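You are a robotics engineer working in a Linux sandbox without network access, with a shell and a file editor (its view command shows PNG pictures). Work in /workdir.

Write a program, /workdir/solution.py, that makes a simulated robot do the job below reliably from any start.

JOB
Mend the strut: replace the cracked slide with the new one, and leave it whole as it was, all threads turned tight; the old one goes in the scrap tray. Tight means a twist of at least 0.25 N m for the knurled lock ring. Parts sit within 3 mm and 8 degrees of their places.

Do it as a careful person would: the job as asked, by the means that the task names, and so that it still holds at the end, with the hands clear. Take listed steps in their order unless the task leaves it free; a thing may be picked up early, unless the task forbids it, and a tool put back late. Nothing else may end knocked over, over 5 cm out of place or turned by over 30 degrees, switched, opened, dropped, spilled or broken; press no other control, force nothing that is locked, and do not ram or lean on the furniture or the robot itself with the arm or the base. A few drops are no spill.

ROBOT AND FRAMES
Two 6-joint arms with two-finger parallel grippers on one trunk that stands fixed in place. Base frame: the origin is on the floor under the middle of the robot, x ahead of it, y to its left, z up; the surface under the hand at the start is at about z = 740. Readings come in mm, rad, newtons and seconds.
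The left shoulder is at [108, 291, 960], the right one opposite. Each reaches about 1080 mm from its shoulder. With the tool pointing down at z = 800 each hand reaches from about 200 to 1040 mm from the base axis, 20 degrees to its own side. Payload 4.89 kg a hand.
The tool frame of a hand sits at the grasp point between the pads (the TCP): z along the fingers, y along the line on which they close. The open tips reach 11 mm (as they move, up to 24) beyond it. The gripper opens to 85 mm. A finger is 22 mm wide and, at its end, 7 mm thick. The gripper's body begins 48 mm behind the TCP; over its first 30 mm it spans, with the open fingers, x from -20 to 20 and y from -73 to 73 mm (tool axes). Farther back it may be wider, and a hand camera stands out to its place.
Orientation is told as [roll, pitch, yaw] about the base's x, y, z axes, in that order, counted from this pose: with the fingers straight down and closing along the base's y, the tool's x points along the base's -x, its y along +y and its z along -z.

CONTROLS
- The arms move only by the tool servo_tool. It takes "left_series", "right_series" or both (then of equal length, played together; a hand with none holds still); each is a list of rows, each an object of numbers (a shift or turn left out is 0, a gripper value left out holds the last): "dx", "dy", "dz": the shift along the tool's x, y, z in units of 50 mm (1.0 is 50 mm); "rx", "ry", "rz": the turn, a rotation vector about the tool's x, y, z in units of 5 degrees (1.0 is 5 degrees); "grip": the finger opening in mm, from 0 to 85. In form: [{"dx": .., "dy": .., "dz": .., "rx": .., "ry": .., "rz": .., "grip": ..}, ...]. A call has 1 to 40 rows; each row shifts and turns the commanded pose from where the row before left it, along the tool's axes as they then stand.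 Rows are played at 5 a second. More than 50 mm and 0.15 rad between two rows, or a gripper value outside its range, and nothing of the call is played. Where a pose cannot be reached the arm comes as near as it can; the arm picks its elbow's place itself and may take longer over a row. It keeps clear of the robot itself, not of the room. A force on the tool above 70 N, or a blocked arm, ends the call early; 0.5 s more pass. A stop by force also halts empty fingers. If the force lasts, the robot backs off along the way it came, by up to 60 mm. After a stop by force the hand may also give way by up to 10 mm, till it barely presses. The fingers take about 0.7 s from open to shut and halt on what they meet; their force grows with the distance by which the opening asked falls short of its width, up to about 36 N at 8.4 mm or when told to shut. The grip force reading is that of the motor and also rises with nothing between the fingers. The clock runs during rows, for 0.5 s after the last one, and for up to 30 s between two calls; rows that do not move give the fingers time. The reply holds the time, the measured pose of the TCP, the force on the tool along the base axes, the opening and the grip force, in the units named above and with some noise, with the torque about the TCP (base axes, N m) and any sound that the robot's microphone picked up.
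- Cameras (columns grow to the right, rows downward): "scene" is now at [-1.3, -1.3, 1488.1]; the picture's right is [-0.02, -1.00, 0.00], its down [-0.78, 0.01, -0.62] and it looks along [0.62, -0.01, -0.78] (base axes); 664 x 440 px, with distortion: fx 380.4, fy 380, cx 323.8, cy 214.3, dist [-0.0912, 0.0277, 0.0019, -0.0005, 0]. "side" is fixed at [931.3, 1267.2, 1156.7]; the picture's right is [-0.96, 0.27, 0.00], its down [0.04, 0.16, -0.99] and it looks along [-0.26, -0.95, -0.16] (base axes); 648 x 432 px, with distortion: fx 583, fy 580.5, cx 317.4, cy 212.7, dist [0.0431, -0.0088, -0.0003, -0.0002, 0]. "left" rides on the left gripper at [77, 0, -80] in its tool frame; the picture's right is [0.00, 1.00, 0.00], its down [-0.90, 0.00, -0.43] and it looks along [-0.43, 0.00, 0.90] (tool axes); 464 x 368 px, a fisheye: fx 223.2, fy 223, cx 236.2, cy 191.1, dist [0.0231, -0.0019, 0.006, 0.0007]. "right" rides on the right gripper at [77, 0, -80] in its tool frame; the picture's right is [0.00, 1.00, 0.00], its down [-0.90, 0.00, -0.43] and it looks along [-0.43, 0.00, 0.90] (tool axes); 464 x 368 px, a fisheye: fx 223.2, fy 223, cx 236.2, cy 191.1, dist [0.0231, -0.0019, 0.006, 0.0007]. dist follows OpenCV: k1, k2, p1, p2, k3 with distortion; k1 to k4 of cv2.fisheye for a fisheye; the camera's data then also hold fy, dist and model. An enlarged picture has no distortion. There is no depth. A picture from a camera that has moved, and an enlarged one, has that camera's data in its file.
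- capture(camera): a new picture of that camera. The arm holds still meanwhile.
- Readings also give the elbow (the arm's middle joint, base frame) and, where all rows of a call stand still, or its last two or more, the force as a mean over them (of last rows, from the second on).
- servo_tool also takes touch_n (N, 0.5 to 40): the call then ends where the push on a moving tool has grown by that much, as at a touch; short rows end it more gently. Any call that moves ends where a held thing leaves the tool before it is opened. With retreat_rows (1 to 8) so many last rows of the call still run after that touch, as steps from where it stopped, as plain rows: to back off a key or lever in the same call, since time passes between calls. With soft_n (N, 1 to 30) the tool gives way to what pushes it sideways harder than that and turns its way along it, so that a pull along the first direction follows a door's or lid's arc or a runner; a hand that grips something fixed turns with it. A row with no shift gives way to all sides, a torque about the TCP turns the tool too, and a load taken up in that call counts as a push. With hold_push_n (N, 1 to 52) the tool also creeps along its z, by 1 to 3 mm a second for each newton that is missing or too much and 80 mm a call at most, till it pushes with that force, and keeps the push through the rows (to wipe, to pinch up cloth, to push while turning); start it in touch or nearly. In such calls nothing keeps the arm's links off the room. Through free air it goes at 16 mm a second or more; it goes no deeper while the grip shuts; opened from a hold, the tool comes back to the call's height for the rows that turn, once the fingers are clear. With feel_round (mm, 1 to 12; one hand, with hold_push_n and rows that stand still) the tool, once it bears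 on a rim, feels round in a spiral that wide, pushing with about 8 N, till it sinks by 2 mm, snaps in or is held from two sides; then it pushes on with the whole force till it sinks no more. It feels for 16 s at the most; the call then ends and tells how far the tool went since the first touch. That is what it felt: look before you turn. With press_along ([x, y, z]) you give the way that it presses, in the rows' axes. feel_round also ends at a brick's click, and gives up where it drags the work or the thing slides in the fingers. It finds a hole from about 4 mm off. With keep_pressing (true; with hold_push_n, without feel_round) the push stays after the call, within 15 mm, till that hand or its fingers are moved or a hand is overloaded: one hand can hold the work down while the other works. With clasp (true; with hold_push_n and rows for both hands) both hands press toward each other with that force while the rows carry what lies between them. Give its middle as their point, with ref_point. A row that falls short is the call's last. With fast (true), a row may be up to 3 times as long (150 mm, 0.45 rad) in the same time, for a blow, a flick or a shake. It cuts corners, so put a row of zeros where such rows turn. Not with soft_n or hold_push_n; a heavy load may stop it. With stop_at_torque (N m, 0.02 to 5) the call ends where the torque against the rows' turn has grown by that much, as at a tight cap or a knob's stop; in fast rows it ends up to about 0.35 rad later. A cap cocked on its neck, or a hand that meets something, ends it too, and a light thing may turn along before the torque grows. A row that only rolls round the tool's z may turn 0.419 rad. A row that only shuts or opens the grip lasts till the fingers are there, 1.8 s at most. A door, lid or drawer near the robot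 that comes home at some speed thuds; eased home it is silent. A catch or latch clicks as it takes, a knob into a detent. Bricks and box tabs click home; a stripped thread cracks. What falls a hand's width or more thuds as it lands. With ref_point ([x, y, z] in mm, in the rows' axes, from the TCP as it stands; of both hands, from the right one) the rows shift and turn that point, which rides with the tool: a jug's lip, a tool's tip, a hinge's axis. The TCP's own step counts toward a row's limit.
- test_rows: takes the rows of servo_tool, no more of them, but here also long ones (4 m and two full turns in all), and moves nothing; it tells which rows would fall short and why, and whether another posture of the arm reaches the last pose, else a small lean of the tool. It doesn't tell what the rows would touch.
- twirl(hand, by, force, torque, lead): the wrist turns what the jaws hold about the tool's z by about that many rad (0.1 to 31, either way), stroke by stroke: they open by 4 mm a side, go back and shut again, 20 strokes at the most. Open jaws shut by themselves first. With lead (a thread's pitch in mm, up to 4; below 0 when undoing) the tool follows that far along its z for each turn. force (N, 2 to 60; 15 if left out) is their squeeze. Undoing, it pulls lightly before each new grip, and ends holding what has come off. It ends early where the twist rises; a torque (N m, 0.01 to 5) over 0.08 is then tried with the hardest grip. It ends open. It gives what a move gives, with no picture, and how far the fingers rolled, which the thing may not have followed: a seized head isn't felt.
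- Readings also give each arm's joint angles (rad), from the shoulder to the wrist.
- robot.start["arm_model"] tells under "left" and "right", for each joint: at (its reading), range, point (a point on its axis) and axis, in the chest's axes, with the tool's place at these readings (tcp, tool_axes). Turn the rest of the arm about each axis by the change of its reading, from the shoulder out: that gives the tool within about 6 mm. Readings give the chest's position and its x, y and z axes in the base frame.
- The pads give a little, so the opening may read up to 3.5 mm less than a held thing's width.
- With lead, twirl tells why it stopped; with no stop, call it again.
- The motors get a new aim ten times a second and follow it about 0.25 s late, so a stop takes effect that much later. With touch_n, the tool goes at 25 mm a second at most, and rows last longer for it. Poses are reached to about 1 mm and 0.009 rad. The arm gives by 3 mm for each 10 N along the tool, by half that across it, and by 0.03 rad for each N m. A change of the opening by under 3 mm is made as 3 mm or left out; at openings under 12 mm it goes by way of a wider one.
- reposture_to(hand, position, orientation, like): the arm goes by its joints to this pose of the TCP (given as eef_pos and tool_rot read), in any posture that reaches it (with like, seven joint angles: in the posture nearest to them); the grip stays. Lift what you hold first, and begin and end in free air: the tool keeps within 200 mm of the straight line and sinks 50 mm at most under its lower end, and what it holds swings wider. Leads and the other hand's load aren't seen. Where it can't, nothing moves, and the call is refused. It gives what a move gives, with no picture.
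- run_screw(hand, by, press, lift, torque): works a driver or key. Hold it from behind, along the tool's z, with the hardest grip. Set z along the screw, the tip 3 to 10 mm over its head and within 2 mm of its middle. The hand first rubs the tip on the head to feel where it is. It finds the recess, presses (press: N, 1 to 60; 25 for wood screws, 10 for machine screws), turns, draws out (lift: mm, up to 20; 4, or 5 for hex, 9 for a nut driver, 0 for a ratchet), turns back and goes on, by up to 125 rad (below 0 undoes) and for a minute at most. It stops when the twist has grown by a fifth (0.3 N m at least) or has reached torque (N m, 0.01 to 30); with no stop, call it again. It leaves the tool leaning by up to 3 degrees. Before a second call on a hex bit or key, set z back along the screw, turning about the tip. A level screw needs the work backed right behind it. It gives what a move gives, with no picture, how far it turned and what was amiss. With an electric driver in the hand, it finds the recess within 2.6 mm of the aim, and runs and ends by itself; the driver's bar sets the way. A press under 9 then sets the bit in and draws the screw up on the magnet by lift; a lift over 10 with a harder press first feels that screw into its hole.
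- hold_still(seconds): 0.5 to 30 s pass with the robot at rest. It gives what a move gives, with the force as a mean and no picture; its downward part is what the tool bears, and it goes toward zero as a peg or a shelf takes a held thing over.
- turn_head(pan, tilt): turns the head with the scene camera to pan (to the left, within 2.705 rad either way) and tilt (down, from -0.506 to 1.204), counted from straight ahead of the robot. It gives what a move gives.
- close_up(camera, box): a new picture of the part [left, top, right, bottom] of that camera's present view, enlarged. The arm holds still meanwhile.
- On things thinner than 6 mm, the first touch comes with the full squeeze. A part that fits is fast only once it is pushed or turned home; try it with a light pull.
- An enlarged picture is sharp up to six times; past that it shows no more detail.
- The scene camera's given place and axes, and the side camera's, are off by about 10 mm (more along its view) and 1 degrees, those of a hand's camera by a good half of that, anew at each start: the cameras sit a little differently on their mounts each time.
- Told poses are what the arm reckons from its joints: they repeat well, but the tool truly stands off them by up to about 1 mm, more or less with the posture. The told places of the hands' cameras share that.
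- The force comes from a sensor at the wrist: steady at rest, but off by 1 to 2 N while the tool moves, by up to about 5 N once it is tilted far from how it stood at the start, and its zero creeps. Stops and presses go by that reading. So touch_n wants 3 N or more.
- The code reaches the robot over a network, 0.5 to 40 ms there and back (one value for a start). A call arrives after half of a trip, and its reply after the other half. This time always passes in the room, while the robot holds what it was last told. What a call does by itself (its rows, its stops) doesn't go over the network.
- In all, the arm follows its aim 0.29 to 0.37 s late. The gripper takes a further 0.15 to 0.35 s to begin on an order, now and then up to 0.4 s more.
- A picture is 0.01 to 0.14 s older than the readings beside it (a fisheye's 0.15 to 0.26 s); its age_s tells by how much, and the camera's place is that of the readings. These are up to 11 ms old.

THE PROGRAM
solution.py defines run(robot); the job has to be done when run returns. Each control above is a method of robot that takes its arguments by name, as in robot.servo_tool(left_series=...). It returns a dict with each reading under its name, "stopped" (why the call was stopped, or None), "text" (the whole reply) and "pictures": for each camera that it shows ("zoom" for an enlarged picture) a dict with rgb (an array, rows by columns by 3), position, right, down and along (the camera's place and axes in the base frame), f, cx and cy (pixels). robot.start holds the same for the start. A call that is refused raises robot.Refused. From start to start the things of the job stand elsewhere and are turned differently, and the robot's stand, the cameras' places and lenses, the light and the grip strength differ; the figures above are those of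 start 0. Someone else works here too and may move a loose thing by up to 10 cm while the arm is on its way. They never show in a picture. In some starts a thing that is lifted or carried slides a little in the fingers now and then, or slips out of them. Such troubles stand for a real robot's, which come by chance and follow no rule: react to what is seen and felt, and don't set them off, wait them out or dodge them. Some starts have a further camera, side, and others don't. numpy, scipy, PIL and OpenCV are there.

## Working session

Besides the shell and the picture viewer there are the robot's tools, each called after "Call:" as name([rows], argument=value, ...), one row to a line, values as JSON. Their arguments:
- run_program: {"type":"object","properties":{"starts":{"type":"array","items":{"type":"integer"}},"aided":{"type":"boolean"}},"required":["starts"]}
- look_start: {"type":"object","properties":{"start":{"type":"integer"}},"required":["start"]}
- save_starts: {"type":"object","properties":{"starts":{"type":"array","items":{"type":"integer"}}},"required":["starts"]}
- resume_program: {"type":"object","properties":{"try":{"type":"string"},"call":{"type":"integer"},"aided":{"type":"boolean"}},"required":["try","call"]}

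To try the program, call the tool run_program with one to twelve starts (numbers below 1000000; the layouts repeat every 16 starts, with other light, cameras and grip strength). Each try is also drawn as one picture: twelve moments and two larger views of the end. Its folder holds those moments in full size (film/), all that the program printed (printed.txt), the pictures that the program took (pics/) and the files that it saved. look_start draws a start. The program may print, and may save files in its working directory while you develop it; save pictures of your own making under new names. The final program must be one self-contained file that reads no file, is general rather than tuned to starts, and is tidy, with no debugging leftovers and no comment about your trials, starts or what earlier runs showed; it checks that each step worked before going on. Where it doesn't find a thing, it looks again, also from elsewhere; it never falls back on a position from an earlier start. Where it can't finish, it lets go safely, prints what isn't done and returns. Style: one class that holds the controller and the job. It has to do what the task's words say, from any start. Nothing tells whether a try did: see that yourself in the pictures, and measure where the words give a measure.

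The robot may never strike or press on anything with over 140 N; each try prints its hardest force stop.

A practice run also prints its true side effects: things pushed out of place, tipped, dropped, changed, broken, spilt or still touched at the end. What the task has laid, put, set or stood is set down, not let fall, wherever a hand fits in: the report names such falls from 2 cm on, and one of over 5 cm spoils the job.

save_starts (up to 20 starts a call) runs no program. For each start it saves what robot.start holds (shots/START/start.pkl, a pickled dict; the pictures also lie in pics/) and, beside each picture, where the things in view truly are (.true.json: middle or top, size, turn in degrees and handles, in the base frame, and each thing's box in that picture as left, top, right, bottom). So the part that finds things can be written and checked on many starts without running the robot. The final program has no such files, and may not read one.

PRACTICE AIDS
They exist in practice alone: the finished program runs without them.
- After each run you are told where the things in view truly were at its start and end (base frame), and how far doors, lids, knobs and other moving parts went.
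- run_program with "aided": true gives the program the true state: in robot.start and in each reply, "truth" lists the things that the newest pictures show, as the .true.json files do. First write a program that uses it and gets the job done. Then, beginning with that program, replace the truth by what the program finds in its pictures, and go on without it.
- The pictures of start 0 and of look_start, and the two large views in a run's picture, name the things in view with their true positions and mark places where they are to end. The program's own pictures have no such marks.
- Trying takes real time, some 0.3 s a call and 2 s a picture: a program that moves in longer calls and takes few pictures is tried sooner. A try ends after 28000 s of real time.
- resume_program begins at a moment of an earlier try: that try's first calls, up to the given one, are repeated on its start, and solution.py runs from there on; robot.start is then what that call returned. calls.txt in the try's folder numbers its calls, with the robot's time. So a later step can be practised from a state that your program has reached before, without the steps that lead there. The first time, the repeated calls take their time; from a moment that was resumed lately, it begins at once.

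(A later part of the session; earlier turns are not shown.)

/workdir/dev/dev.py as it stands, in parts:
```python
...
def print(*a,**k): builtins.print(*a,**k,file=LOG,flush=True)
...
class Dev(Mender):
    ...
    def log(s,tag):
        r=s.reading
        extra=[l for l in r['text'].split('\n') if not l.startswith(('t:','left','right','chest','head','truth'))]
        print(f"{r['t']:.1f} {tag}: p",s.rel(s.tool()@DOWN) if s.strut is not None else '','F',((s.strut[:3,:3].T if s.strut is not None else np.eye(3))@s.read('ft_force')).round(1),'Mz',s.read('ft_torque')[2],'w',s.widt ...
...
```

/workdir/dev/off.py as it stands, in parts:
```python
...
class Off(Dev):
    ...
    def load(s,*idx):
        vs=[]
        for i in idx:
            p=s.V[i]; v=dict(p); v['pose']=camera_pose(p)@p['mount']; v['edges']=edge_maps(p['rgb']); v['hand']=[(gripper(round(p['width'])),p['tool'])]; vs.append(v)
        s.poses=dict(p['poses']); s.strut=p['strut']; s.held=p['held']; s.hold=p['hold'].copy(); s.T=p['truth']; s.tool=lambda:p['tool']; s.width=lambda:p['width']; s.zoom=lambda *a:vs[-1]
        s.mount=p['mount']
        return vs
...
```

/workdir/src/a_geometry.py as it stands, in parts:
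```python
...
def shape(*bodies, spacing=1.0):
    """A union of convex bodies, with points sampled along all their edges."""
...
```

```bash
cd /workdir; grep -v '^  File\|^    [a-z]*\.\|Traceback' runs/023_start5/log.txt | cut -c1-150 | head -150
```

```text
    loose new slide 0.65 [384.6  -6.    0.9] [-1.3  0.5  0.1] err [ 0.6 -0.1  0.1] -0 tilt 0
    loose new slide 0.41 [385.   -5.9   0.9] [-49.6   0.3   0.4] err [ -4.  -10.3   0.1] -49 tilt 0
    loose new slide 0.16 [387.2  10.9  18.6] [-16.3  12.1  88.6] err [-2.  -1.1  0.4] -15 tilt 0
    loose new slide 0.14 [412.3 -26.9  18.7] [164.8   7.5  91.2] err [ 5.3 -2.7  1. ] 166 tilt 0
    loose new slide 0.18 [383.1 -19.1  14.2] [-16.   16.5 -90.7] err [ 1.9 -2.1 -5.6] -15 tilt 0
    loose new slide 0.14 [417.1   2.5  18.5] [177.    9.1 -92. ] err [ 5.  -5.5  0.2] 178 tilt 0
== 60s remove cap
    post cap 0.83 [ -0.6  -0.5 141.7] [-0.1 -0.1  0.1] err [ 0.3 -1.   1. ] -0 tilt 0
81.2   play None: p [ -0.5  -0.  196. ] [-0.1 -0.3  0.1] F [ 0.8 -0.1 -0.2] Mz 0.0 w 30.8 heard: pop
    inhand cap kept 0.63 [-1.3 -1.  -0.9 -0.1  0.1 -0. ] slid 0.79 [-0.1 -1.1 -2.6  0.  -0.3  0. ] moved 0.4
93.3   ease f3 short 3.1: p [-63.7 160.9  28.4] [-0.1  0.  -0.1] F [ 0.2 -0.9  1. ] Mz 0.02 w 30.4 
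== 97s remove ring
    post ring 0.56 [ -0.3  -0.2 119.2] [ 0. -0.  0.] err [ 0.6 -0.7  0.5] -0 tilt 0
156.8   ease f11 short 9.6: p [ -0.3   0.7 151.4] [62.6 -0.2  0.2] F [-0.6  5.2 -0. ] Mz 0.03 w 36.0 
176.6   play stopped in row 5 (left hand): the held thing left the tool; : p [ 18.1  68.4 205.5] [34.1  0.  -0.4] F [-0.1  0.1  0.6] Mz 0.01 w 0.0 hea
ring: stopped in row 5 (left hand): the held thing left the tool; the commanded pose is now the measured one
176.6   RECOVER held ring: p [ 18.1  68.4 205.5] [34.1  0.  -0.4] F [-0.1  0.1  0.6] Mz 0.01 w 0.0 heard: thud | stopped in row 5 (left hand): the hel
177.8   play None: p [ 18.1  68.4 205.8] [34.1  0.  -0.3] F [0.1 0.1 0.6] Mz 0.02 w 0.0 heard: thud, thud, thud
    post ring 0.08 [ -0.1  -0.5 117.2] [-0. -0.  0.] err [ 567.4 -606.6  810.6] -136 tilt 180
    loose ring 0.01 [-304.5  209.4    0.2] [-44.9  -1.5  -1.5] err [ 263.  -396.4  693.6] 179 tilt 180
    loose ring 0.01 [-304.5  209.4    0.2] [135.1   1.5   1.5] err [ 263.  -396.4  693.6] -1 tilt 180
    loose ring 0.06 [-264.5  226.7   18.5] [ 0.9 -0.  89.6] err [ 303.1 -387.4  703.9] -135 tilt 180
    loose ring 0.07 [-284.6  210.8   18.6] [-179.4    0.    90.7] err [ 282.9 -387.3  703.9] 45 tilt 180
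    loose ring 0.00 [-315.8  190.9    0.1] [-44.9  -0.   -0. ] err [ 251.7 -415.2  693.5] 179 tilt 180
    loose ring 0.00 [-315.8  190.9    0.1] [135.1   0.    0. ] err [ 251.7 -415.2  693.5] -1 tilt 180
    loose ring 0.00 [-325.3  196.2   18.3] [66.5  0.  90. ] err [ 249.6 -413.1  703.7] -70 tilt 180
    loose ring 0.00 [-310.6  189.8   18.3] [-113.5   -0.    90. ] err [ 249.6 -413.1  703.7] 110 tilt 180
    loose ring 0.01 [-305.4  207.7    0.1] [-44.9   1.1   1.1] err [ 262.  -398.6  693.5] 179 tilt 180
    loose ring 0.01 [-329.2  207.6    0.1] [135.1  -1.   -1.1] err [ 238.3 -398.7  693.5] -1 tilt 180
    loose ring 0.07 [-311.1  226.5   18.5] [ 0.2  0.  89.3] err [ 256.4 -387.7  704. ] -136 tilt 180
    loose ring 0.07 [-311.   210.5   18.7] [-179.8   -0.    90.7] err [ 256.4 -387.7  704. ] 44 tilt 180
    loose ring 0.00 [-397.1  147.7    0.1] [-44.9  -0.   -0. ] err [ 170.4 -458.4  693.5] 179 tilt 180
    loose ring 0.00 [-397.1  147.7    0.1] [135.1   0.    0. ] err [ 170.4 -458.4  693.5] -1 tilt 180
    loose ring 0.00 [-395.6  155.6   18.4] [-10.6   0.   90. ] err [ 170.4 -458.4  703.8] -147 tilt 180
    loose ring 0.00 [-398.6  139.8   18.4] [169.4  -0.   90. ] err [ 170.4 -458.4  703.8] 33 tilt 180
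    loose ring 0.00 [-394.2  116.6    0.1] [-44.9  -0.   -0. ] err [ 173.3 -489.5  693.5] 179 tilt 180
    loose ring 0.00 [-394.2  116.6    0.1] [135.1   0.    0. ] err [ 173.3 -489.5  693.5] -1 tilt 180
    loose ring 0.00 [-396.3  124.3   18.4] [15.1  0.  90. ] err [ 173.3 -489.5  703.8] -121 tilt 180
    loose ring 0.00 [-392.1  108.9   18.4] [-164.9   -0.    90. ] err [ 173.3 -489.5  703.8] 59 tilt 180
ring: the ring can't be found
265.6   RECOVER held None: p [-353.4   92.8  152.5] [-90.    0.1   0.2] F [ 0.2  0.6 -0.1] Mz 0.0 w 39.9 
== 272s remove collar
    post collar 0.65 [ -0.6  -0.4 104.9] [-1.1 -0.   0. ] err [ 1.3 -0.6  0.2] -0 tilt 0
    inhand collar kept 0.64 [ 0.7 -1.2  0.  -0.  -0.1 -0.2] slid 0.65 [ 0.9 -1.2 -0.2 -0.  -0.1 -0.3] moved 0.1
299.6   ease f3 short 4.9: p [120.7 153.6  26.1] [-0.2  0.2 -0.1] F [-0.2 -0.4  0.5] Mz 0.01 w 30.4 
== 303s remove spacer
    post spacer 0.69 [ 0.1 -0.8 82.9] [0.  0.1 0.1] err [ 0.4 -0.5  0.2] 1 tilt 1
    inhand spacer kept 0.61 [ 0.4 -0.8  0.1  0.   0.   0. ] slid 0.61 [ 0.3 -1.   0.3  0.1  0.1 -0. ] moved 0.2
330.9   ease f3 short 4.5: p [-92.1 100.4  36.5] [-0.4  0.  -0. ] F [ 0.3 -1.1  0.3] Mz 0.0 w 28.3 
== 334s remove pin
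    loose pin 0.69 [29.5 -1.  68.4] [-3.6 -0.9 -3.7] err [ 0.7  0.  -0.1] -1 tilt 94
    inhand pin kept 0.70 [-0.7 -0.4 -0.1 -2.2 -0.   0.6] slid 0.72 [-1.8 -0.5  1.1 -2.4 -0.4  0.6] moved 0.1
360.1   ease f3 short 4.6: p [-29.4 124.2  28.1] [-89.1 -14.9  -2.3] F [-0.8  0.7 -0.2] Mz 0.06 w 14.7 
== 364s remove tube
    loose tube 0.69 [29.7  0.5 67.7] [-0.3 -0.5  0.1] err [ 0.8 -1.2 -0.3] -0 tilt 0
    inhand tube kept 0.81 [ 0.5 -0.8  0.4 -1.3 -1.5 -0.8] slid 0.82 [ 1.  -0.9 -0.7 -1.2 -3.6 -0.7] moved 0.3
389.9   ease f3 short 7.1: p [98.4 92.9 34.2] [-0.7 17.5 -1.7] F [ 0.1 -0.1  0. ] Mz 0.01 w 22.0 
    inhand tube kept 0.78 [ 0.1 -0.4 -0.   0.1 -0.3 -0.1] slid 0.78 [ 1.  -0.4 -2.1  0.7 -3.1  0.1] moved 0.4
400.3   ease f3 short 6.0: p [157.9  93.1  33. ] [-1.1 17.8 -1.3] F [ 0.8  0.3 -1.1] Mz 0.0 w 22.0 
== 404s scrap old slide
    post old slide 0.74 [-0.  -0.5 51.9] [-1.8 -0.   0.1] err [ 1.2 -0.7 -0.8] -1 tilt 0
    inhand old slide kept 0.63 [ 1.1 -1.   0.5 -0.1 -0.2 -0.2] slid 0.76 [ 0.9 -1.2  0.4 -0.1 -3.9 -0.4] moved 0.6
439.2   ease f3 short 7.9: p [-171.2   -2.7   38.4] [ 0.1 25.4 -0.1] F [1.1 0.1 1. ] Mz -0.01 w 19.2 
old slide: there is no place to set the old slide down
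441.4   RECOVER held old slide: p [-171.3   -2.4   78.2] [ 0.1 25.3 -0.1] F [ 0.  -0.4 -0.4] Mz -0.04 w 19.2 
    inhand old slide kept 0.56 [-0.1 -0.   0.3 -0.1 -0.2  0.1] slid 0.76 [-0.5 -0.1  0.2 -0.1 -5.4 -0.1] moved 0.9
454.6   ease f3 short 4.4: p [217.5 151.9  30.7] [ 0.2 30.6 -0. ] F [ 0.8 -0.1  0.8] Mz -0.04 w 19.2 
== 458s scrap old slide
    loose old slide 0.70 [176.3 150.6   0.4] [0.2 0.1 0.2] err [ 0.9 -0.6 -0.3] 0 tilt 0
    inhand old slide kept 0.59 [ 1.  -0.8  0.3 -0.1 -0.3 -0. ] slid 0.79 [ 0.7 -1.   1.1 -0.2 -3.4 -0. ] moved 0.5
488.1   ease f3 short 8.2: p [-172.3   -1.9   38.2] [-0.1 25.1 -0.1] F [0.4 0.4 1. ] Mz 0.01 w 19.2 
old slide: there is no place to set the old slide down
490.2   RECOVER held old slide: p [-172.4   -2.    77.7] [-0.1 25.  -0.1] F [ 0.7 -0.1 -0.2] Mz -0.02 w 19.2 
    inhand old slide kept 0.70 [ 0.3 -0.4  0.6 -0.1 -0.4  0.2] slid 0.78 [-0.1 -0.4  0.6 -0.2 -2.9  0.3] moved 0.5
503.0   ease f3 short 6.9: p [217.6 150.6  33.3] [-0.3 25.3 -0.3] F [ 0.6 -1.1  1.5] Mz -0.05 w 19.2 
== 506s scrap old slide
    loose old slide 0.71 [177.4 150.1   0.3] [0.2 0.1 0.2] err [ 1.3 -0.4 -0.3] 0 tilt 0
    inhand old slide kept 0.75 [ 0.6 -1.2  0.2 -0.1  0.  -0.3] slid 0.77 [ 0.7 -1.3  0.2 -0.2  0.1 -0.3] moved 0.1
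537.4   ease f3 short 4.7: p [-172.9   -2.3   34.3] [-0.1 25.1 -0.1] F [-0.6  0.3  0.5] Mz 0.01 w 19.2 
    loose old slide 0.77 [-212.2   -3.2    4.7] [-0.4 -0.   0.1] err [ 1.2 -1.4 -0.1] -0 tilt 0
== 548s install new slide
    loose new slide 0.71 [384.6  -6.7   1. ] [-1.5  0.4  0.2] err [ 0.5 -0.9  0.3] -1 tilt 0
    inhand new slide kept 0.58 [ 0.1 -0.7  0.4 -0.  -0.  -0. ] slid 0.62 [-1.5 -0.9  2.5 -0.   1.1  0. ] moved 0.5
575.6   ease f3 short 4.8: p [170.2 153.4  33.6] [-25.1 -24.   -0.1] F [-1.1  0.8 -0.2] Mz 0.0 w 33.6 
    loose new slide 0.77 [178.4 149.    0.6] [ 2.6  0.1 -0. ] err [ 0.9 -0.9 -0. ] -1 tilt 0
    inhand new slide kept 0.80 [ 0.5 -0.8  0.2 -0.   0.1  0.2] slid 0.84 [ 0.4 -1.   0.6 -0.1  0.7  0.4] moved 0.2
611.1   ease f3 short 4.8: p [39.2  0.8 82.6] [-0.1 24.8 -0.1] F [ 1.4 -0.1  0.8] Mz -0.03 w 19.2 
    post new slide 0.72 [-0.  -0.2 52.7] [-0.3  0.   0.1] err [ 0.5 -0.7 -0.1] -0 tilt 0
== 616s install tube
    loose tube 0.56 [90.3 92.5 14.8] [-0.8  0.7  1.2] err [ 0.8 -0.7  0. ] 0 tilt 1
    inhand tube kept 0.78 [ 0.6 -0.7  0.4  4.5 -1.9  0.7] slid 0.79 [ 0.7 -0.7  0.3  4.8 -3.   0.9] moved 0.2
    fork 0.74 [-0.  -0.  52.7] [-0.3  0.   0.1]
646.7   ease f3 short 3.7: p [97.3 -1.1 87.3] [ 1.2 16.4  4.8] F [ 0.4 -0.5  1. ] Mz 0.0 w 22.0 
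    loose tube 0.63 [27.3  0.9 70.4] [-0.7  0.5  0.5] err [-2.2 -0.8  0.8] -1 tilt 0
tube: the tube does not sit right
653.3   RECOVER held None: p [ 99.   59.7 167.1] [ 0.3 16.9  4.7] F [ 0.8 -0.8  0. ] Mz -0.04 w 36.0 
== 658s install tube
    loose tube 0.70 [30.4  0.9 67.7] [-0.5 -0.7  0.5] err [ 0.8 -0.5  0.2] -1 tilt 0
    inhand tube kept 0.75 [ 0.9 -0.7  0.3  2.4 -1.4  0.5] slid 0.80 [ 1.3 -0.9 -0.4  2.4 -2.7  0.7] moved 0.2
    fork 0.83 [-0.1  0.  52.7] [-0.   0.   0.1]
683.2   ease f6 short 1.8: p [96.9  0.1 94.3] [ 0.5 17.5  2.5] F [-0.4 -0.6  1.5] Mz 0.0 w 22.0 
687.1   ease f3 short 3.8: p [96.7  0.5 86.3] [ 0.5 17.7  2.5] F [ 1.8 -0.8  0.3] Mz -0.02 w 22.0 
    loose tube 0.59 [28.9  0.6 70. ] [-0.2  0.4 -0.1] err [-1.3 -0.9  0.6] -0 tilt 1
== 694s install pin
    loose pin 0.65 [-29.8  90.    8.4] [ 0.5 -0.1  0.3] err [ 0.8 -0.1  0.7] 0 tilt 90
    inhand pin kept 0.72 [ 0.4 -0.3  0.3  0.  -0.   0.1] slid 0.73 [-0.6 -0.3  1.5  0.1 -0.6  0.1] moved 0.1
    fork 0.37 [-0.3 -0.  52.7] [0.7 0.  0.1]
    loose pin 0.60 [29.7 -1.5 68.2] [ 0.3 -0.6 -1.6] err [ 0.9  0.2 -0.8] 0 tilt 94
== 724s install spacer
    loose spacer 0.71 [-92.6  99.7   0.8] [-0.   0.3  0. ] err [ 0.5 -1.   0. ] 1 tilt 0
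    inhand spacer kept 0.67 [ 0.3 -1.   0.1  0.  -0.1  0. ] slid 0.70 [ 0.2 -1.2  0.2  0.  -0.2 -0. ] moved 0.2
756.8   ease f3 short 4.8: p [  0.1   0.7 118.5] [-0.   0.2  0.1] F [ 0.8 -1.1  0.7] Mz 0.0 w 28.3 
    post spacer 0.75 [-0.1 -0.7 82.2] [-0.  0.  0.] err [ 1.5 -0.5 -0.5] -0 tilt 1
== 762s install collar
    loose collar 0.65 [119.7 152.4   1.1] [-0.   0.1  0.2] err [ 0.3 -0.9  0.5] -0 tilt 0
    inhand collar kept 0.64 [ 0.6 -0.9  0.   0.  -0.2  0.1] slid 0.65 [ 0.8 -1.  -0.2  0.  -0.4  0.2] moved 0.1
791.4   ease f3 short 8.8: p [  0.3   0.5 134.2] [-0.   0.  -0.1] F [ 0.  -0.6 -0.2] Mz 0.0 w 30.4 
796.0   ease f5 short 5.6: p [  0.6   0.4 131. ] [-0.   0.  -0.1] F [ 0.  -1.   0.1] Mz 0.02 w 30.4 
    post collar 0.66 [  0.2  -0.5 104.9] [-0.7  0.1  0. ] err [ 0.7 -0.8  0.1] 0 tilt 0
== 801s install ring
    post ring 0.10 [ -0.2  -0.1 112.9] [ 0. -0. -0.] err [ 567.3 -606.2  806.3] -136 tilt 180
    loose ring 0.01 [-258.5  205.7    0.1] [-44.9  -1.9  -2. ] err [ 309.1 -400.   693.4] 179 tilt 180
    loose ring 0.01 [-258.5  205.7    0.1] [135.1   1.9   2. ] err [ 309.1 -400.   693.4] -1 tilt 180
    loose ring 0.07 [-264.5  226.    18.6] [ 0.7  0.  89.9] err [ 303.1 -388.1  704. ] -135 tilt 180
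    loose ring 0.08 [-286.4  210.1   18.6] [179.7  -0.   90.3] err [ 281.1 -388.   704. ] 44 tilt 180
    loose ring 0.00 [-315.8  190.9    0.1] [-44.9  -0.   -0. ] err [ 251.7 -415.2  693.5] 179 tilt 180
    loose ring 0.00 [-315.8  190.9    0.1] [135.1   0.    0. ] err [ 251.7 -415.2  693.5] -1 tilt 180
    loose ring 0.00 [-321.2  200.4   18.3] [23.6  0.  90. ] err [ 249.6 -413.1  703.7] -112 tilt 180
    loose ring 0.00 [-310.2  191.    18.3] [-104.9   -0.    90. ] err [ 249.6 -413.1  703.7] 119 tilt 180
    loose ring 0.01 [-331.5  209.     0.8] [-44.9  -0.8  -0.7] err [ 236.  -397.   694.2] 179 tilt 180
    loose ring 0.01 [-331.5  209.     0.8] [135.1   0.8   0.7] err [ 236.  -397.   694.2] -1 tilt 180
    loose ring 0.06 [-299.7  226.3   18.5] [ 0.7 -0.  89.7] err [ 267.9 -387.8  704. ] -135 tilt 180
    loose ring 0.07 [-303.6  210.4   18.6] [-179.8   -0.    90.5] err [ 263.9 -387.7  704. ] 44 tilt 180
    loose ring 0.00 [-397.1  147.7    0.1] [-44.9  -0.   -0. ] err [ 170.4 -458.4  693.5] 179 tilt 180
    loose ring 0.00 [-397.1  147.7    0.1] [135.1   0.    0. ] err [ 170.4 -458.4  693.5] -1 tilt 180
    loose ring 0.00 [-394.5  155.2   18.4] [-19.2   0.   90. ] err [ 170.4 -458.4  703.8] -155 tilt 180
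    loose ring 0.00 [-399.7  140.1   18.4] [160.8  -0.   90. ] err [ 170.4 -458.4  703.8] 25 tilt 180
    loose ring 0.00 [-394.2  116.6    0.1] [-44.9  -0.   -0. ] err [ 173.3 -489.5  693.5] 179 tilt 180
    loose ring 0.00 [-394.2  116.6    0.1] [135.1   0.    0. ] err [ 173.3 -489.5  693.5] -1 tilt 180
    loose ring 0.00 [-394.2  122.2   18.4] [15.1  0.  90. ] err [ 175.4 -491.6  703.8] -121 tilt 180
    loose ring 0.00 [-392.1  108.9   18.4] [-164.9   -0.    90. ] err [ 173.3 -489.5  703.8] 59 tilt 180
ring: the ring can't be found
886.1   RECOVER held None: p [-353.3   92.1  152.1] [-89.9  -0.    0.2] F [-0.1 -0.6 -0.1] Mz -0.01 w 44.4 
== 892s install ring
    post ring 0.09 [ -0.4  -0.1 113.4] [ 0.  -0.1  0. ] err [ 567.1 -606.2  806.8] -136 tilt 180
    loose ring 0.01 [-295.   207.5    0.1] [-44.9   1.2   1.1] err [ 272.5 -398.8  693.5] 179 tilt 180
    loose ring 0.01 [-292.   207.5    0.1] [135.1  -1.2  -1.2] err [ 275.5 -398.8  693.5] -1 tilt 180
    loose ring 0.07 [-279.7  226.1   18.5] [ 0.5  0.  89.7] err [ 287.9 -388.   704. ] -136 tilt 180
    loose ring 0.08 [-280.5  210.1   18.6] [-179.9   -0.    90.3] err [ 287. -388.  704.] 44 tilt 180
    loose ring 0.00 [-315.8  190.9    0.1] [-44.9  -0.   -0. ] err [ 251.7 -415.2  693.5] 179 tilt 180
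```

```bash
cd /workdir; cat > dev/lg.sh <<'EOF'
#!/bin/bash
# short log: only notable lines
grep -v '^  File\|^    [a-z]*\.\|Traceback\|^ *[~^]*$' runs/$1/log.txt | awk '
/^    (loose|post) / { split($0,a," "); sc=0; for(i=1;i<=NF;i++) if($i ~ /^[01]\.[0-9][0-9]$/){sc=$i;break}; if(sc>=0.45 || sc<0.25) next }
/^    inhand/ { if($NF<0.5) next }
/ease f3 short [345]\./ {next}
/^    fork 0\.[5-9]/ {next}
/^== / {printf "%s; ", substr($0,4); nl=1; next}
{ if(nl) print ""; nl=0; print substr($0,1,'${2:-140}') }'
echo
EOF
chmod +x dev/lg.sh; for k in 0 3 6; do echo "#### $k"; dev/lg.sh 023_start$k; done
```

```text
#### 0
    loose new slide 0.36 [204.4 -83.7   0.8] [110.9   0.1   0.1] err [ 8.  14.4  1.1] -77 tilt 0
60s remove cap; 
81.0   play None: p [  0.5  -0.2 193.7] [-0.2  0.2  0.1] F [-0.1  0.1 -0.3] Mz 0.01 w 30.3 heard: pop
96s remove ring; 
155.7   ease f11 short 9.6: p [  0.9   0.4 151.4] [60.9 -0.1 -0.1] F [2.8 1.7 0.7] Mz 0.06 w 37.4 
170.0   ease f11 short 2.3: p [  0.8   1.4 158.7] [60.3  0.2  0.1] F [ 5.   0.8 -2.4] Mz 0.01 w 38.1 
187s remove collar; 217s remove spacer; 
    inhand spacer kept 0.77 [-0.3 -0.6 -0.1  0.1  0.3 -0. ] slid 0.74 [-3.3 -0.4  4.8  0.1  2.7 -0. ] moved 0.9
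249s remove pin; 277s remove tube; 
    inhand tube kept 0.80 [ 0.7  0.2  0.3  1.4 -0.9  0.2] slid 0.81 [ 2.   0.3 -2.5  1.6 -5.5  0.1] moved 0.6
307s scrap old slide; 
    inhand old slide kept 0.33 [-1.3 -0.3 -0.2  0.   0.1  0.1] slid 0.78 [-5.9 -0.4 14.   0.  -2.   0.1] moved 2.7
354s install new slide; 
new slide: the new slide has moved
361.4   RECOVER held None: p [167.5 -88.2  91.6] [-171.9   17.6    0.2] F [0.2 0.6 0.9] Mz -0.02 w 33.3 
366s install new slide; 
    inhand new slide kept 0.58 [ 0.3 -0.2  0.1 -0.  -0.2 -0. ] slid 0.84 [-0.2 -0.2  1.3 -0.1 -4.1  0.3] moved 0.6
423.3   ease f6 short 83.6: p [ 40.1  -0.2 171.6] [-0.2 25.6 -0.1] F [ 3.  -0.5 -8. ] Mz 0.13 w 19.2 
431.1   ease f5 short 7.5: p [40.2  0.2 85.5] [ 0.  24.9 -0.2] F [0.3 0.7 0.1] Mz 0.08 w 19.2 
435.9   ease f8 short 6.7: p [40.3 -0.2 84.7] [-0.  25.4  0. ] F [0.5 0.6 0.1] Mz 0.04 w 19.2 
441s install tube; 
    inhand tube kept 0.71 [ 0.1 -0.1  0.2  3.4 -0.7  0.7] slid 0.74 [-0.  -0.1  1.4  3.8 -4.3  0.9] moved 0.7
477s install pin; 
503.0   ease f7 short 8.1: p [30.4 40.5 89.6] [-88.7 -14.8   0.2] F [0.2 0.6 0.3] Mz 0.0 w 14.8 
511s install spacer; 
    inhand spacer kept 0.77 [ 0.9 -0.4  0.4  0.   0.  -0. ] slid 0.73 [-2.3 -0.3  5.9  0.   1.8 -0. ] moved 0.9
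547s install collar; 582s install ring; 
692.1   play stopped in row 7 (left hand): the torque grew by the amount : p [  0.3  -0.2 147.1] [17.7  0.1 -0.1] F [0.1 0.8 1.2] Mz -0.14 w
    twists [ 0.   -0.01  0.16  0.24  0.31  0.41]
709s install cap; 
cap: the cap has moved
732.2   RECOVER held None: p [-148.8  123.1  155.8] [-90.2   0.1   0.1] F [ 0.4  0.6 -0.7] Mz 0.01 w 44.4 
747s install cap; 
    press 12 -0.2
    press 18 -0.4
786.4   play None: p [  1.2  -0.2 171.1] [ 0.1 -0.1 -0.3] F [-2.8  5.4 24.6] Mz 0.06 w 30.7 heard: snap
    press 24 -1.5
cpu 45.20295826 t 793.6

#### 3
    loose new slide 0.38 [431.9 -64.4  -1.5] [170.1   0.1  -0.5] err [-0.6  4.  -0.7] -19 tilt 0
    loose new slide 0.25 [400.6 -59.4  15.3] [ 8.  10.7 90.2] err [-2.9 -6.3 -1.5] 179 tilt 0
58s remove cap; 
79.2   play None: p [  0.5  -0.4 194.8] [-0.3  0.1  0.2] F [-0.5 -0.4 -0.5] Mz -0.01 w 30.7 heard: pop
94s remove ring; 
149.7   ease f11 short 9.3: p [  1.6  -1.2 151.6] [132.8   0.1   0. ] F [ 6.9 -2.6 -3.7] Mz -0.02 w 35.8 
183s remove collar; 213s remove spacer; 242s remove pin; 269s remove tube; 297s scrap old slide; 342s install new slide; 
    inhand new slide kept 0.38 [ 0.   0.3 -0.2 -0.  -0.1 -0.2] slid 0.34 [-2.9  0.7  4.7 -0.  -2.6 -0.1] moved 1.2
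413s install tube; 447s install pin; 
    fork 0.35 [ 0.6 -0.1 53.3] [0.2 0.2 0.1]
477s install spacer; 
501.9   ease f8 short 8.2: p [  1.1   0.5 196.1] [ 0.2  0.4 -0.2] F [-0.3 -0.3 -0.2] Mz 0.01 w 28.8 
521s install collar; 554s install ring; 
658.7   play stopped in row 11 (right hand): the torque grew by the amoun: p [  0.5  -0.5 147.1] [69.6 -0.1 -0.3] F [-0.8  0.3 -0.1] Mz -0.2
    twists [0.   0.32 0.45]
671s install cap; 
695.7   ease f8 short 8.5: p [  1.2   0.2 190.7] [ 0.1  0.  -0.2] F [ 0.1 -0.6 -0.5] Mz -0.02 w 30.7 
703.8   ease f8 short 8.2: p [  1.2   0.3 190.4] [-0.5  0.  -0.2] F [-0.4 -0.6 -0.6] Mz 0.01 w 30.7 
711.9   ease f8 short 8.7: p [  1.5   0.7 191. ] [ 0.1  0.  -0.2] F [-0.7 -0.2  0.3] Mz 0.01 w 30.7 
cap: the cap does not go over the post
713.5   RECOVER held cap: p [  1.    1.3 206.1] [ 0.1  0.1 -0.2] F [-0.6 -0.1 -0.8] Mz 0.0 w 30.7 
732s install cap; 
751.6   ease f8 short 9.1: p [  0.3   0.4 191.7] [-0.1  0.  -0. ] F [-0.1 -0.1 -0.2] Mz 0.01 w 30.7 
759.6   ease f8 short 8.7: p [  0.1   0.3 191.5] [-0.6  0.  -0. ] F [-0.6 -0.6 -0.1] Mz 0.01 w 30.7 
    press 12 -4.6
    press 18 -4.6
    press 24 -4.7
    press 15 -0.2
    press 25 -0.4
796.0   play None: p [  0.1   0.4 216.9] [-0.1 -0.2 -0.2] F [-6.7 -0.2 35.7] Mz -0.01 w 0.0 heard: snap
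    press 35 -1.4
799.8   play fell short: p [ -0.5   0.7 272. ] [-0.1 -0.1 -0. ] F [-0.3 -0.5 -0.9] Mz -0.01 w 0.0 
cpu 39.046798184000004 t 802.8

#### 6
4.1   play stopped in row 14 (right hand): the force on the tool passed: p [-671.4 -293.   442.9] [-45.7  -0.6  -1.1] F [1.  4.5 3. ] Mz -0.
    loose new slide 0.37 [273.4 171.3  -0.5] [177.3  -0.1  -0.3] err [-26.4   0.2   0.5] -180 tilt 0
60s remove cap; 
81.3   play None: p [  0.6  -0.8 195.1] [-0.5  0.1  0.1] F [ 0.1 -0.2 -0.8] Mz -0.01 w 30.8 heard: pop | stops so far: 1, the hardest at 83 
96s remove ring; 
157.2   ease f11 short 9.8: p [ -0.9  -0.2 151.2] [78.6  0.   0.1] F [-4.1 -1.3 -1. ] Mz -0.05 w 36.0 stops so far: 1, the hardest at 83 N
172.8   ease f11 short 2.2: p [ -0.8  -0.7 158.8] [78.2  0.3  0.4] F [-2.  -3.1 -3. ] Mz -0.01 w 36.0 stops so far: 1, the hardest at 83 N
186.6   ease f3 short 6.6: p [ 40.6 152.6  31.8] [-0.1  0.2 -0. ] F [-0.1 -0.   0.1] Mz 0.01 w 36.0 stops so far: 1, the hardest at 83 N
190s remove collar; 220s remove spacer; 251s remove pin; 279s remove tube; 
    inhand tube kept 0.71 [ 0.2  0.2  0.1  0.3 -0.6 -0. ] slid 0.73 [ 0.   0.1  1.8 -0.4 -1.9 -0.1] moved 0.5
309s scrap old slide; 355s install new slide; 394s install tube; 
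    inhand tube kept 0.73 [ 0.6  0.2  0.2  1.2 -0.2  0.4] slid 0.75 [ 0.2  0.1  2.7  1.1 -0.6  0.3] moved 0.5
430s install pin; 
    fork 0.49 [ 0.1 -0.  52.2] [1.7 0.1 0.1]
454.0   ease f7 short 22.6: p [28.4 55.2 89.3] [-88.6 -14.5   0.3] F [ 1.1  0.  -0.6] Mz -0.04 w 14.8 stops so far: 1, the hardest at 83 N
457.2   ease f10 short 17.1: p [28.  49.7 89. ] [-88.5 -14.8   0.6] F [ 0.7  0.7 -0.1] Mz -0.03 w 14.8 stops so far: 1, the hardest at 83 N
460.9   ease f10 short 7.8: p [28.4 40.4 89.1] [-88.7 -14.7   0.3] F [-0.4  0.3  2. ] Mz -0.1 w 14.8 stops so far: 1, the hardest at 83 N
468s install spacer; 
    inhand spacer kept 0.71 [ 0.1  0.  -0.   0.   0.  -0. ] slid 0.67 [-2.1  0.1  5.   0.   0.  -0. ] moved 1.0
504s install collar; 539s install ring; 
553.0   play stopped in row 6 (left hand): the held thing left the tool; : p [ 42.8 153.3  69.8] [ 0.2 -0.  -0.1] F [-0.4  0.4 -0.4] Mz -0.0
ring: the ring has left the fingers
553.0   RECOVER held ring: p [ 42.8 153.3  69.8] [ 0.2 -0.  -0.1] F [-0.4  0.4 -0.4] Mz -0.01 w 0.0 stops so far: 1, the hardest at 83 N | s
574s install ring; 
696.9   play stopped in row 11 (left hand): the torque grew by the amount: p [  0.3  -0.4 147.3] [9.9 0.1 0.1] F [ 0.3 -0.4 -0.2] Mz -0.17 w
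    twists [0.   0.24 0.44]
710s install cap; 
    press 12 -0.2
742.5   play None: p [  1.2  -0.4 171.1] [-0.2 -0.2  0.1] F [-2.4  3.1 17.1] Mz 0.03 w 30.8 heard: snap | stops so far: 1, the hardest at 83
    press 18 -1.4
cpu 34.775688455 t 749.8
```

View /workdir/runs/023_start5/film.png

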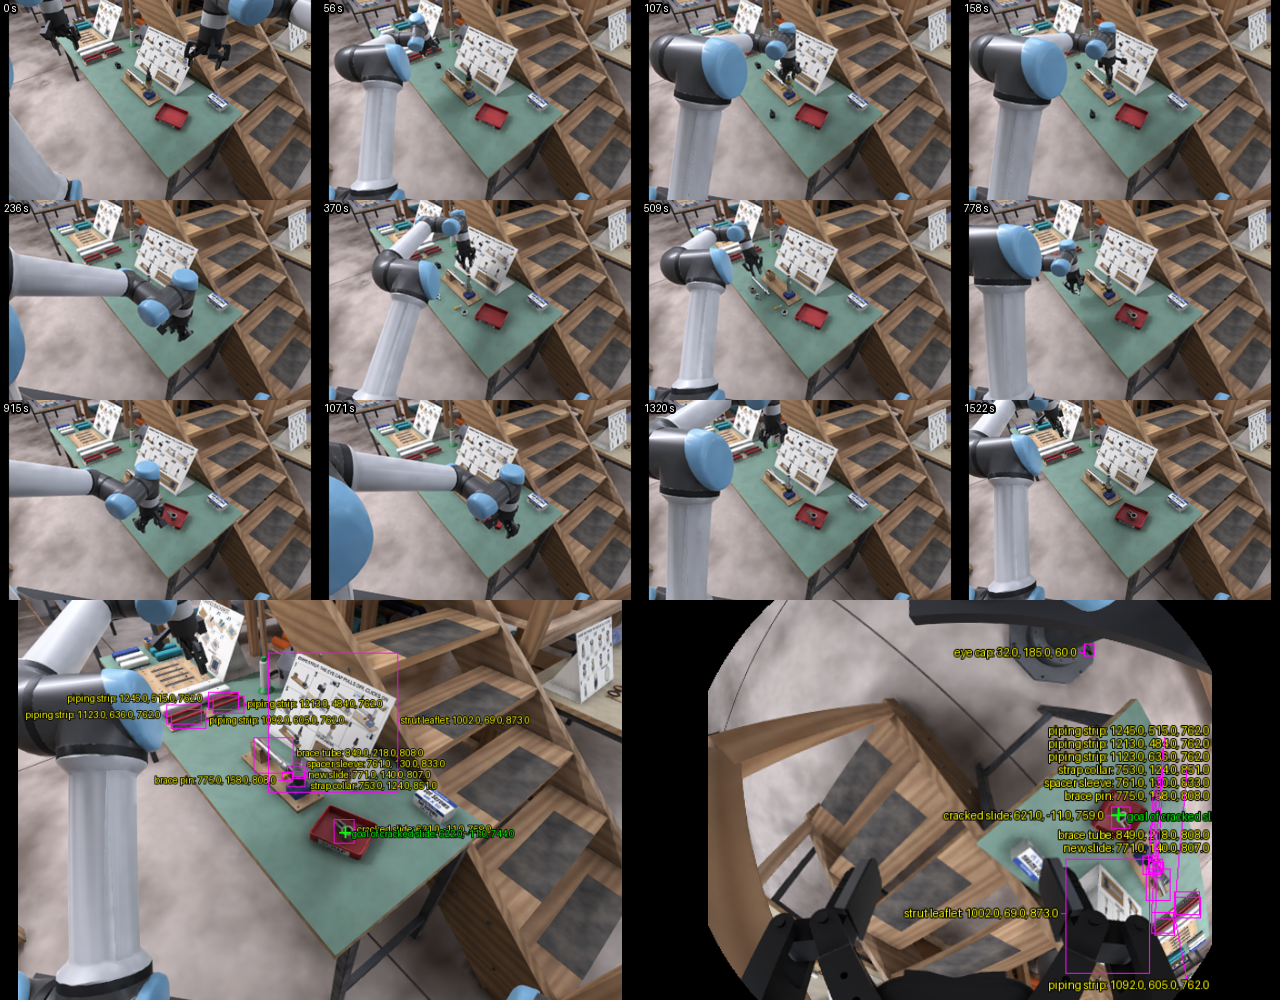

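```bash
cd /workdir; head -3 runs/023_start6/log.txt; python3 -c "import mujoco" ; python3 - <<'EOF'
import pickle,numpy as np
for k in range(16):
    s=pickle.load(open(f'shots/{k}/start.pkl','rb'))
    print(k,s['left_eef_pos'],s['right_eef_pos'],s['chest position'],list(s['pictures']))
EOF
ls shots/6/pics; python3 - <<'EOF'
import cv2,numpy as np,glob
ims=[cv2.imread(f) for f in ['/workdir/shots/6/pics/000_scene.png','/workdir/shots/6/pics/000_right.png']+glob.glob('/workdir/shots/6/pics/000_side.png')+sorted(glob.glob('/workdir/runs/023_start6/film/*'))[1:2]]
H=440
ims=[cv2.resize(i,(int(i.shape[1]*H/i.shape[0]),H)) for i in ims]
cv2.imwrite('/workdir/view/a.png',np.hstack(ims))
EOF
```

```text
4.1   play stopped in row 14 (right hand): the force on the tool passed: p [-671.4 -293.   442.9] [-45.7  -0.6  -1.1] F [1.  4.5 3. ] Mz -0.16 w 76.0 stops so far: 1, the hardest at 83 N | stopped in row 14 (right hand): the force on the tool passed its limit
    loose new slide 0.74 [273.3 171.4   0.4] [-3.1  0.2 -0.1] err [ 0.9 -1.   1.4] -0 tilt 0
    loose new slide 0.37 [273.4 171.3  -0.5] [177.3  -0.1  -0.3] err [-26.4   0.2   0.5] -180 tilt 0
0 [614.9, 484.7, 1098.5] [551.0, -102.0, 1095.4] [-0.0, 0.1, 959.8] ['scene', 'right', 'left', 'side']
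1 [559.0, 40.3, 1084.8] [437.6, -401.2, 1109.7] [0.0, -0.0, 960.0] ['scene', 'right', 'left', 'side']
2 [472.3, 44.9, 1151.0] [552.4, -389.7, 1174.4] [-0.1, -0.3, 960.0] ['scene', 'right', 'left', 'side']
3 [474.0, -12.4, 1130.1] [412.1, -543.2, 1173.4] [0.1, -0.1, 959.9] ['scene', 'right', 'left', 'side']
4 [473.3, -31.4, 1107.2] [426.0, -446.9, 1116.4] [-0.0, 0.1, 960.1] ['scene', 'right', 'left', 'side']
5 [624.6, 455.4, 1135.0] [551.1, -102.7, 1135.5] [0.1, -0.0, 960.0] ['scene', 'right', 'left', 'side']
6 [455.9, 529.8, 1120.3] [474.5, 18.3, 1102.5] [0.0, -0.0, 960.1] ['scene', 'right', 'left', 'side']
7 [613.0, 513.5, 1136.6] [472.3, -40.2, 1130.8] [0.0, -0.1, 960.1] ['scene', 'right', 'left', 'side']
8 [473.3, -32.2, 1142.7] [443.6, -458.3, 1110.6] [0.1, -0.0, 960.1] ['scene', 'right', 'left', 'side']
9 [647.2, 436.0, 1084.7] [556.6, -66.5, 1089.2] [0.2, -0.0, 959.9] ['scene', 'right', 'left', 'side']
10 [465.0, 93.2, 1170.8] [504.3, -324.3, 1151.1] [0.0, 0.1, 960.2] ['scene', 'right', 'left', 'side']
11 [466.7, 85.5, 1151.6] [471.1, -419.5, 1086.1] [0.0, -0.2, 960.0] ['scene', 'right', 'left', 'side']
12 [502.6, 320.3, 1089.5] [547.0, -122.5, 1143.0] [0.1, 0.1, 960.0] ['scene', 'right', 'left', 'side']
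13 [554.2, 81.3, 1096.8] [449.7, -436.8, 1138.5] [-0.1, -0.0, 960.2] ['scene', 'right', 'left', 'side']
14 [463.4, 439.0, 1130.1] [555.2, -75.3, 1103.3] [-0.1, 0.1, 959.9] ['scene', 'right', 'left', 'side']
15 [602.8, 503.9, 1094.4] [473.3, -30.1, 1149.1] [-0.1, 0.0, 960.1] ['scene', 'right', 'left', 'side']
000_left.json
000_left.png
000_left.true.json
000_right.json
000_right.png
000_right.true.json
000_scene.json
000_scene.png
000_scene.true.json
000_side.json
000_side.png
000_side.true.json
```

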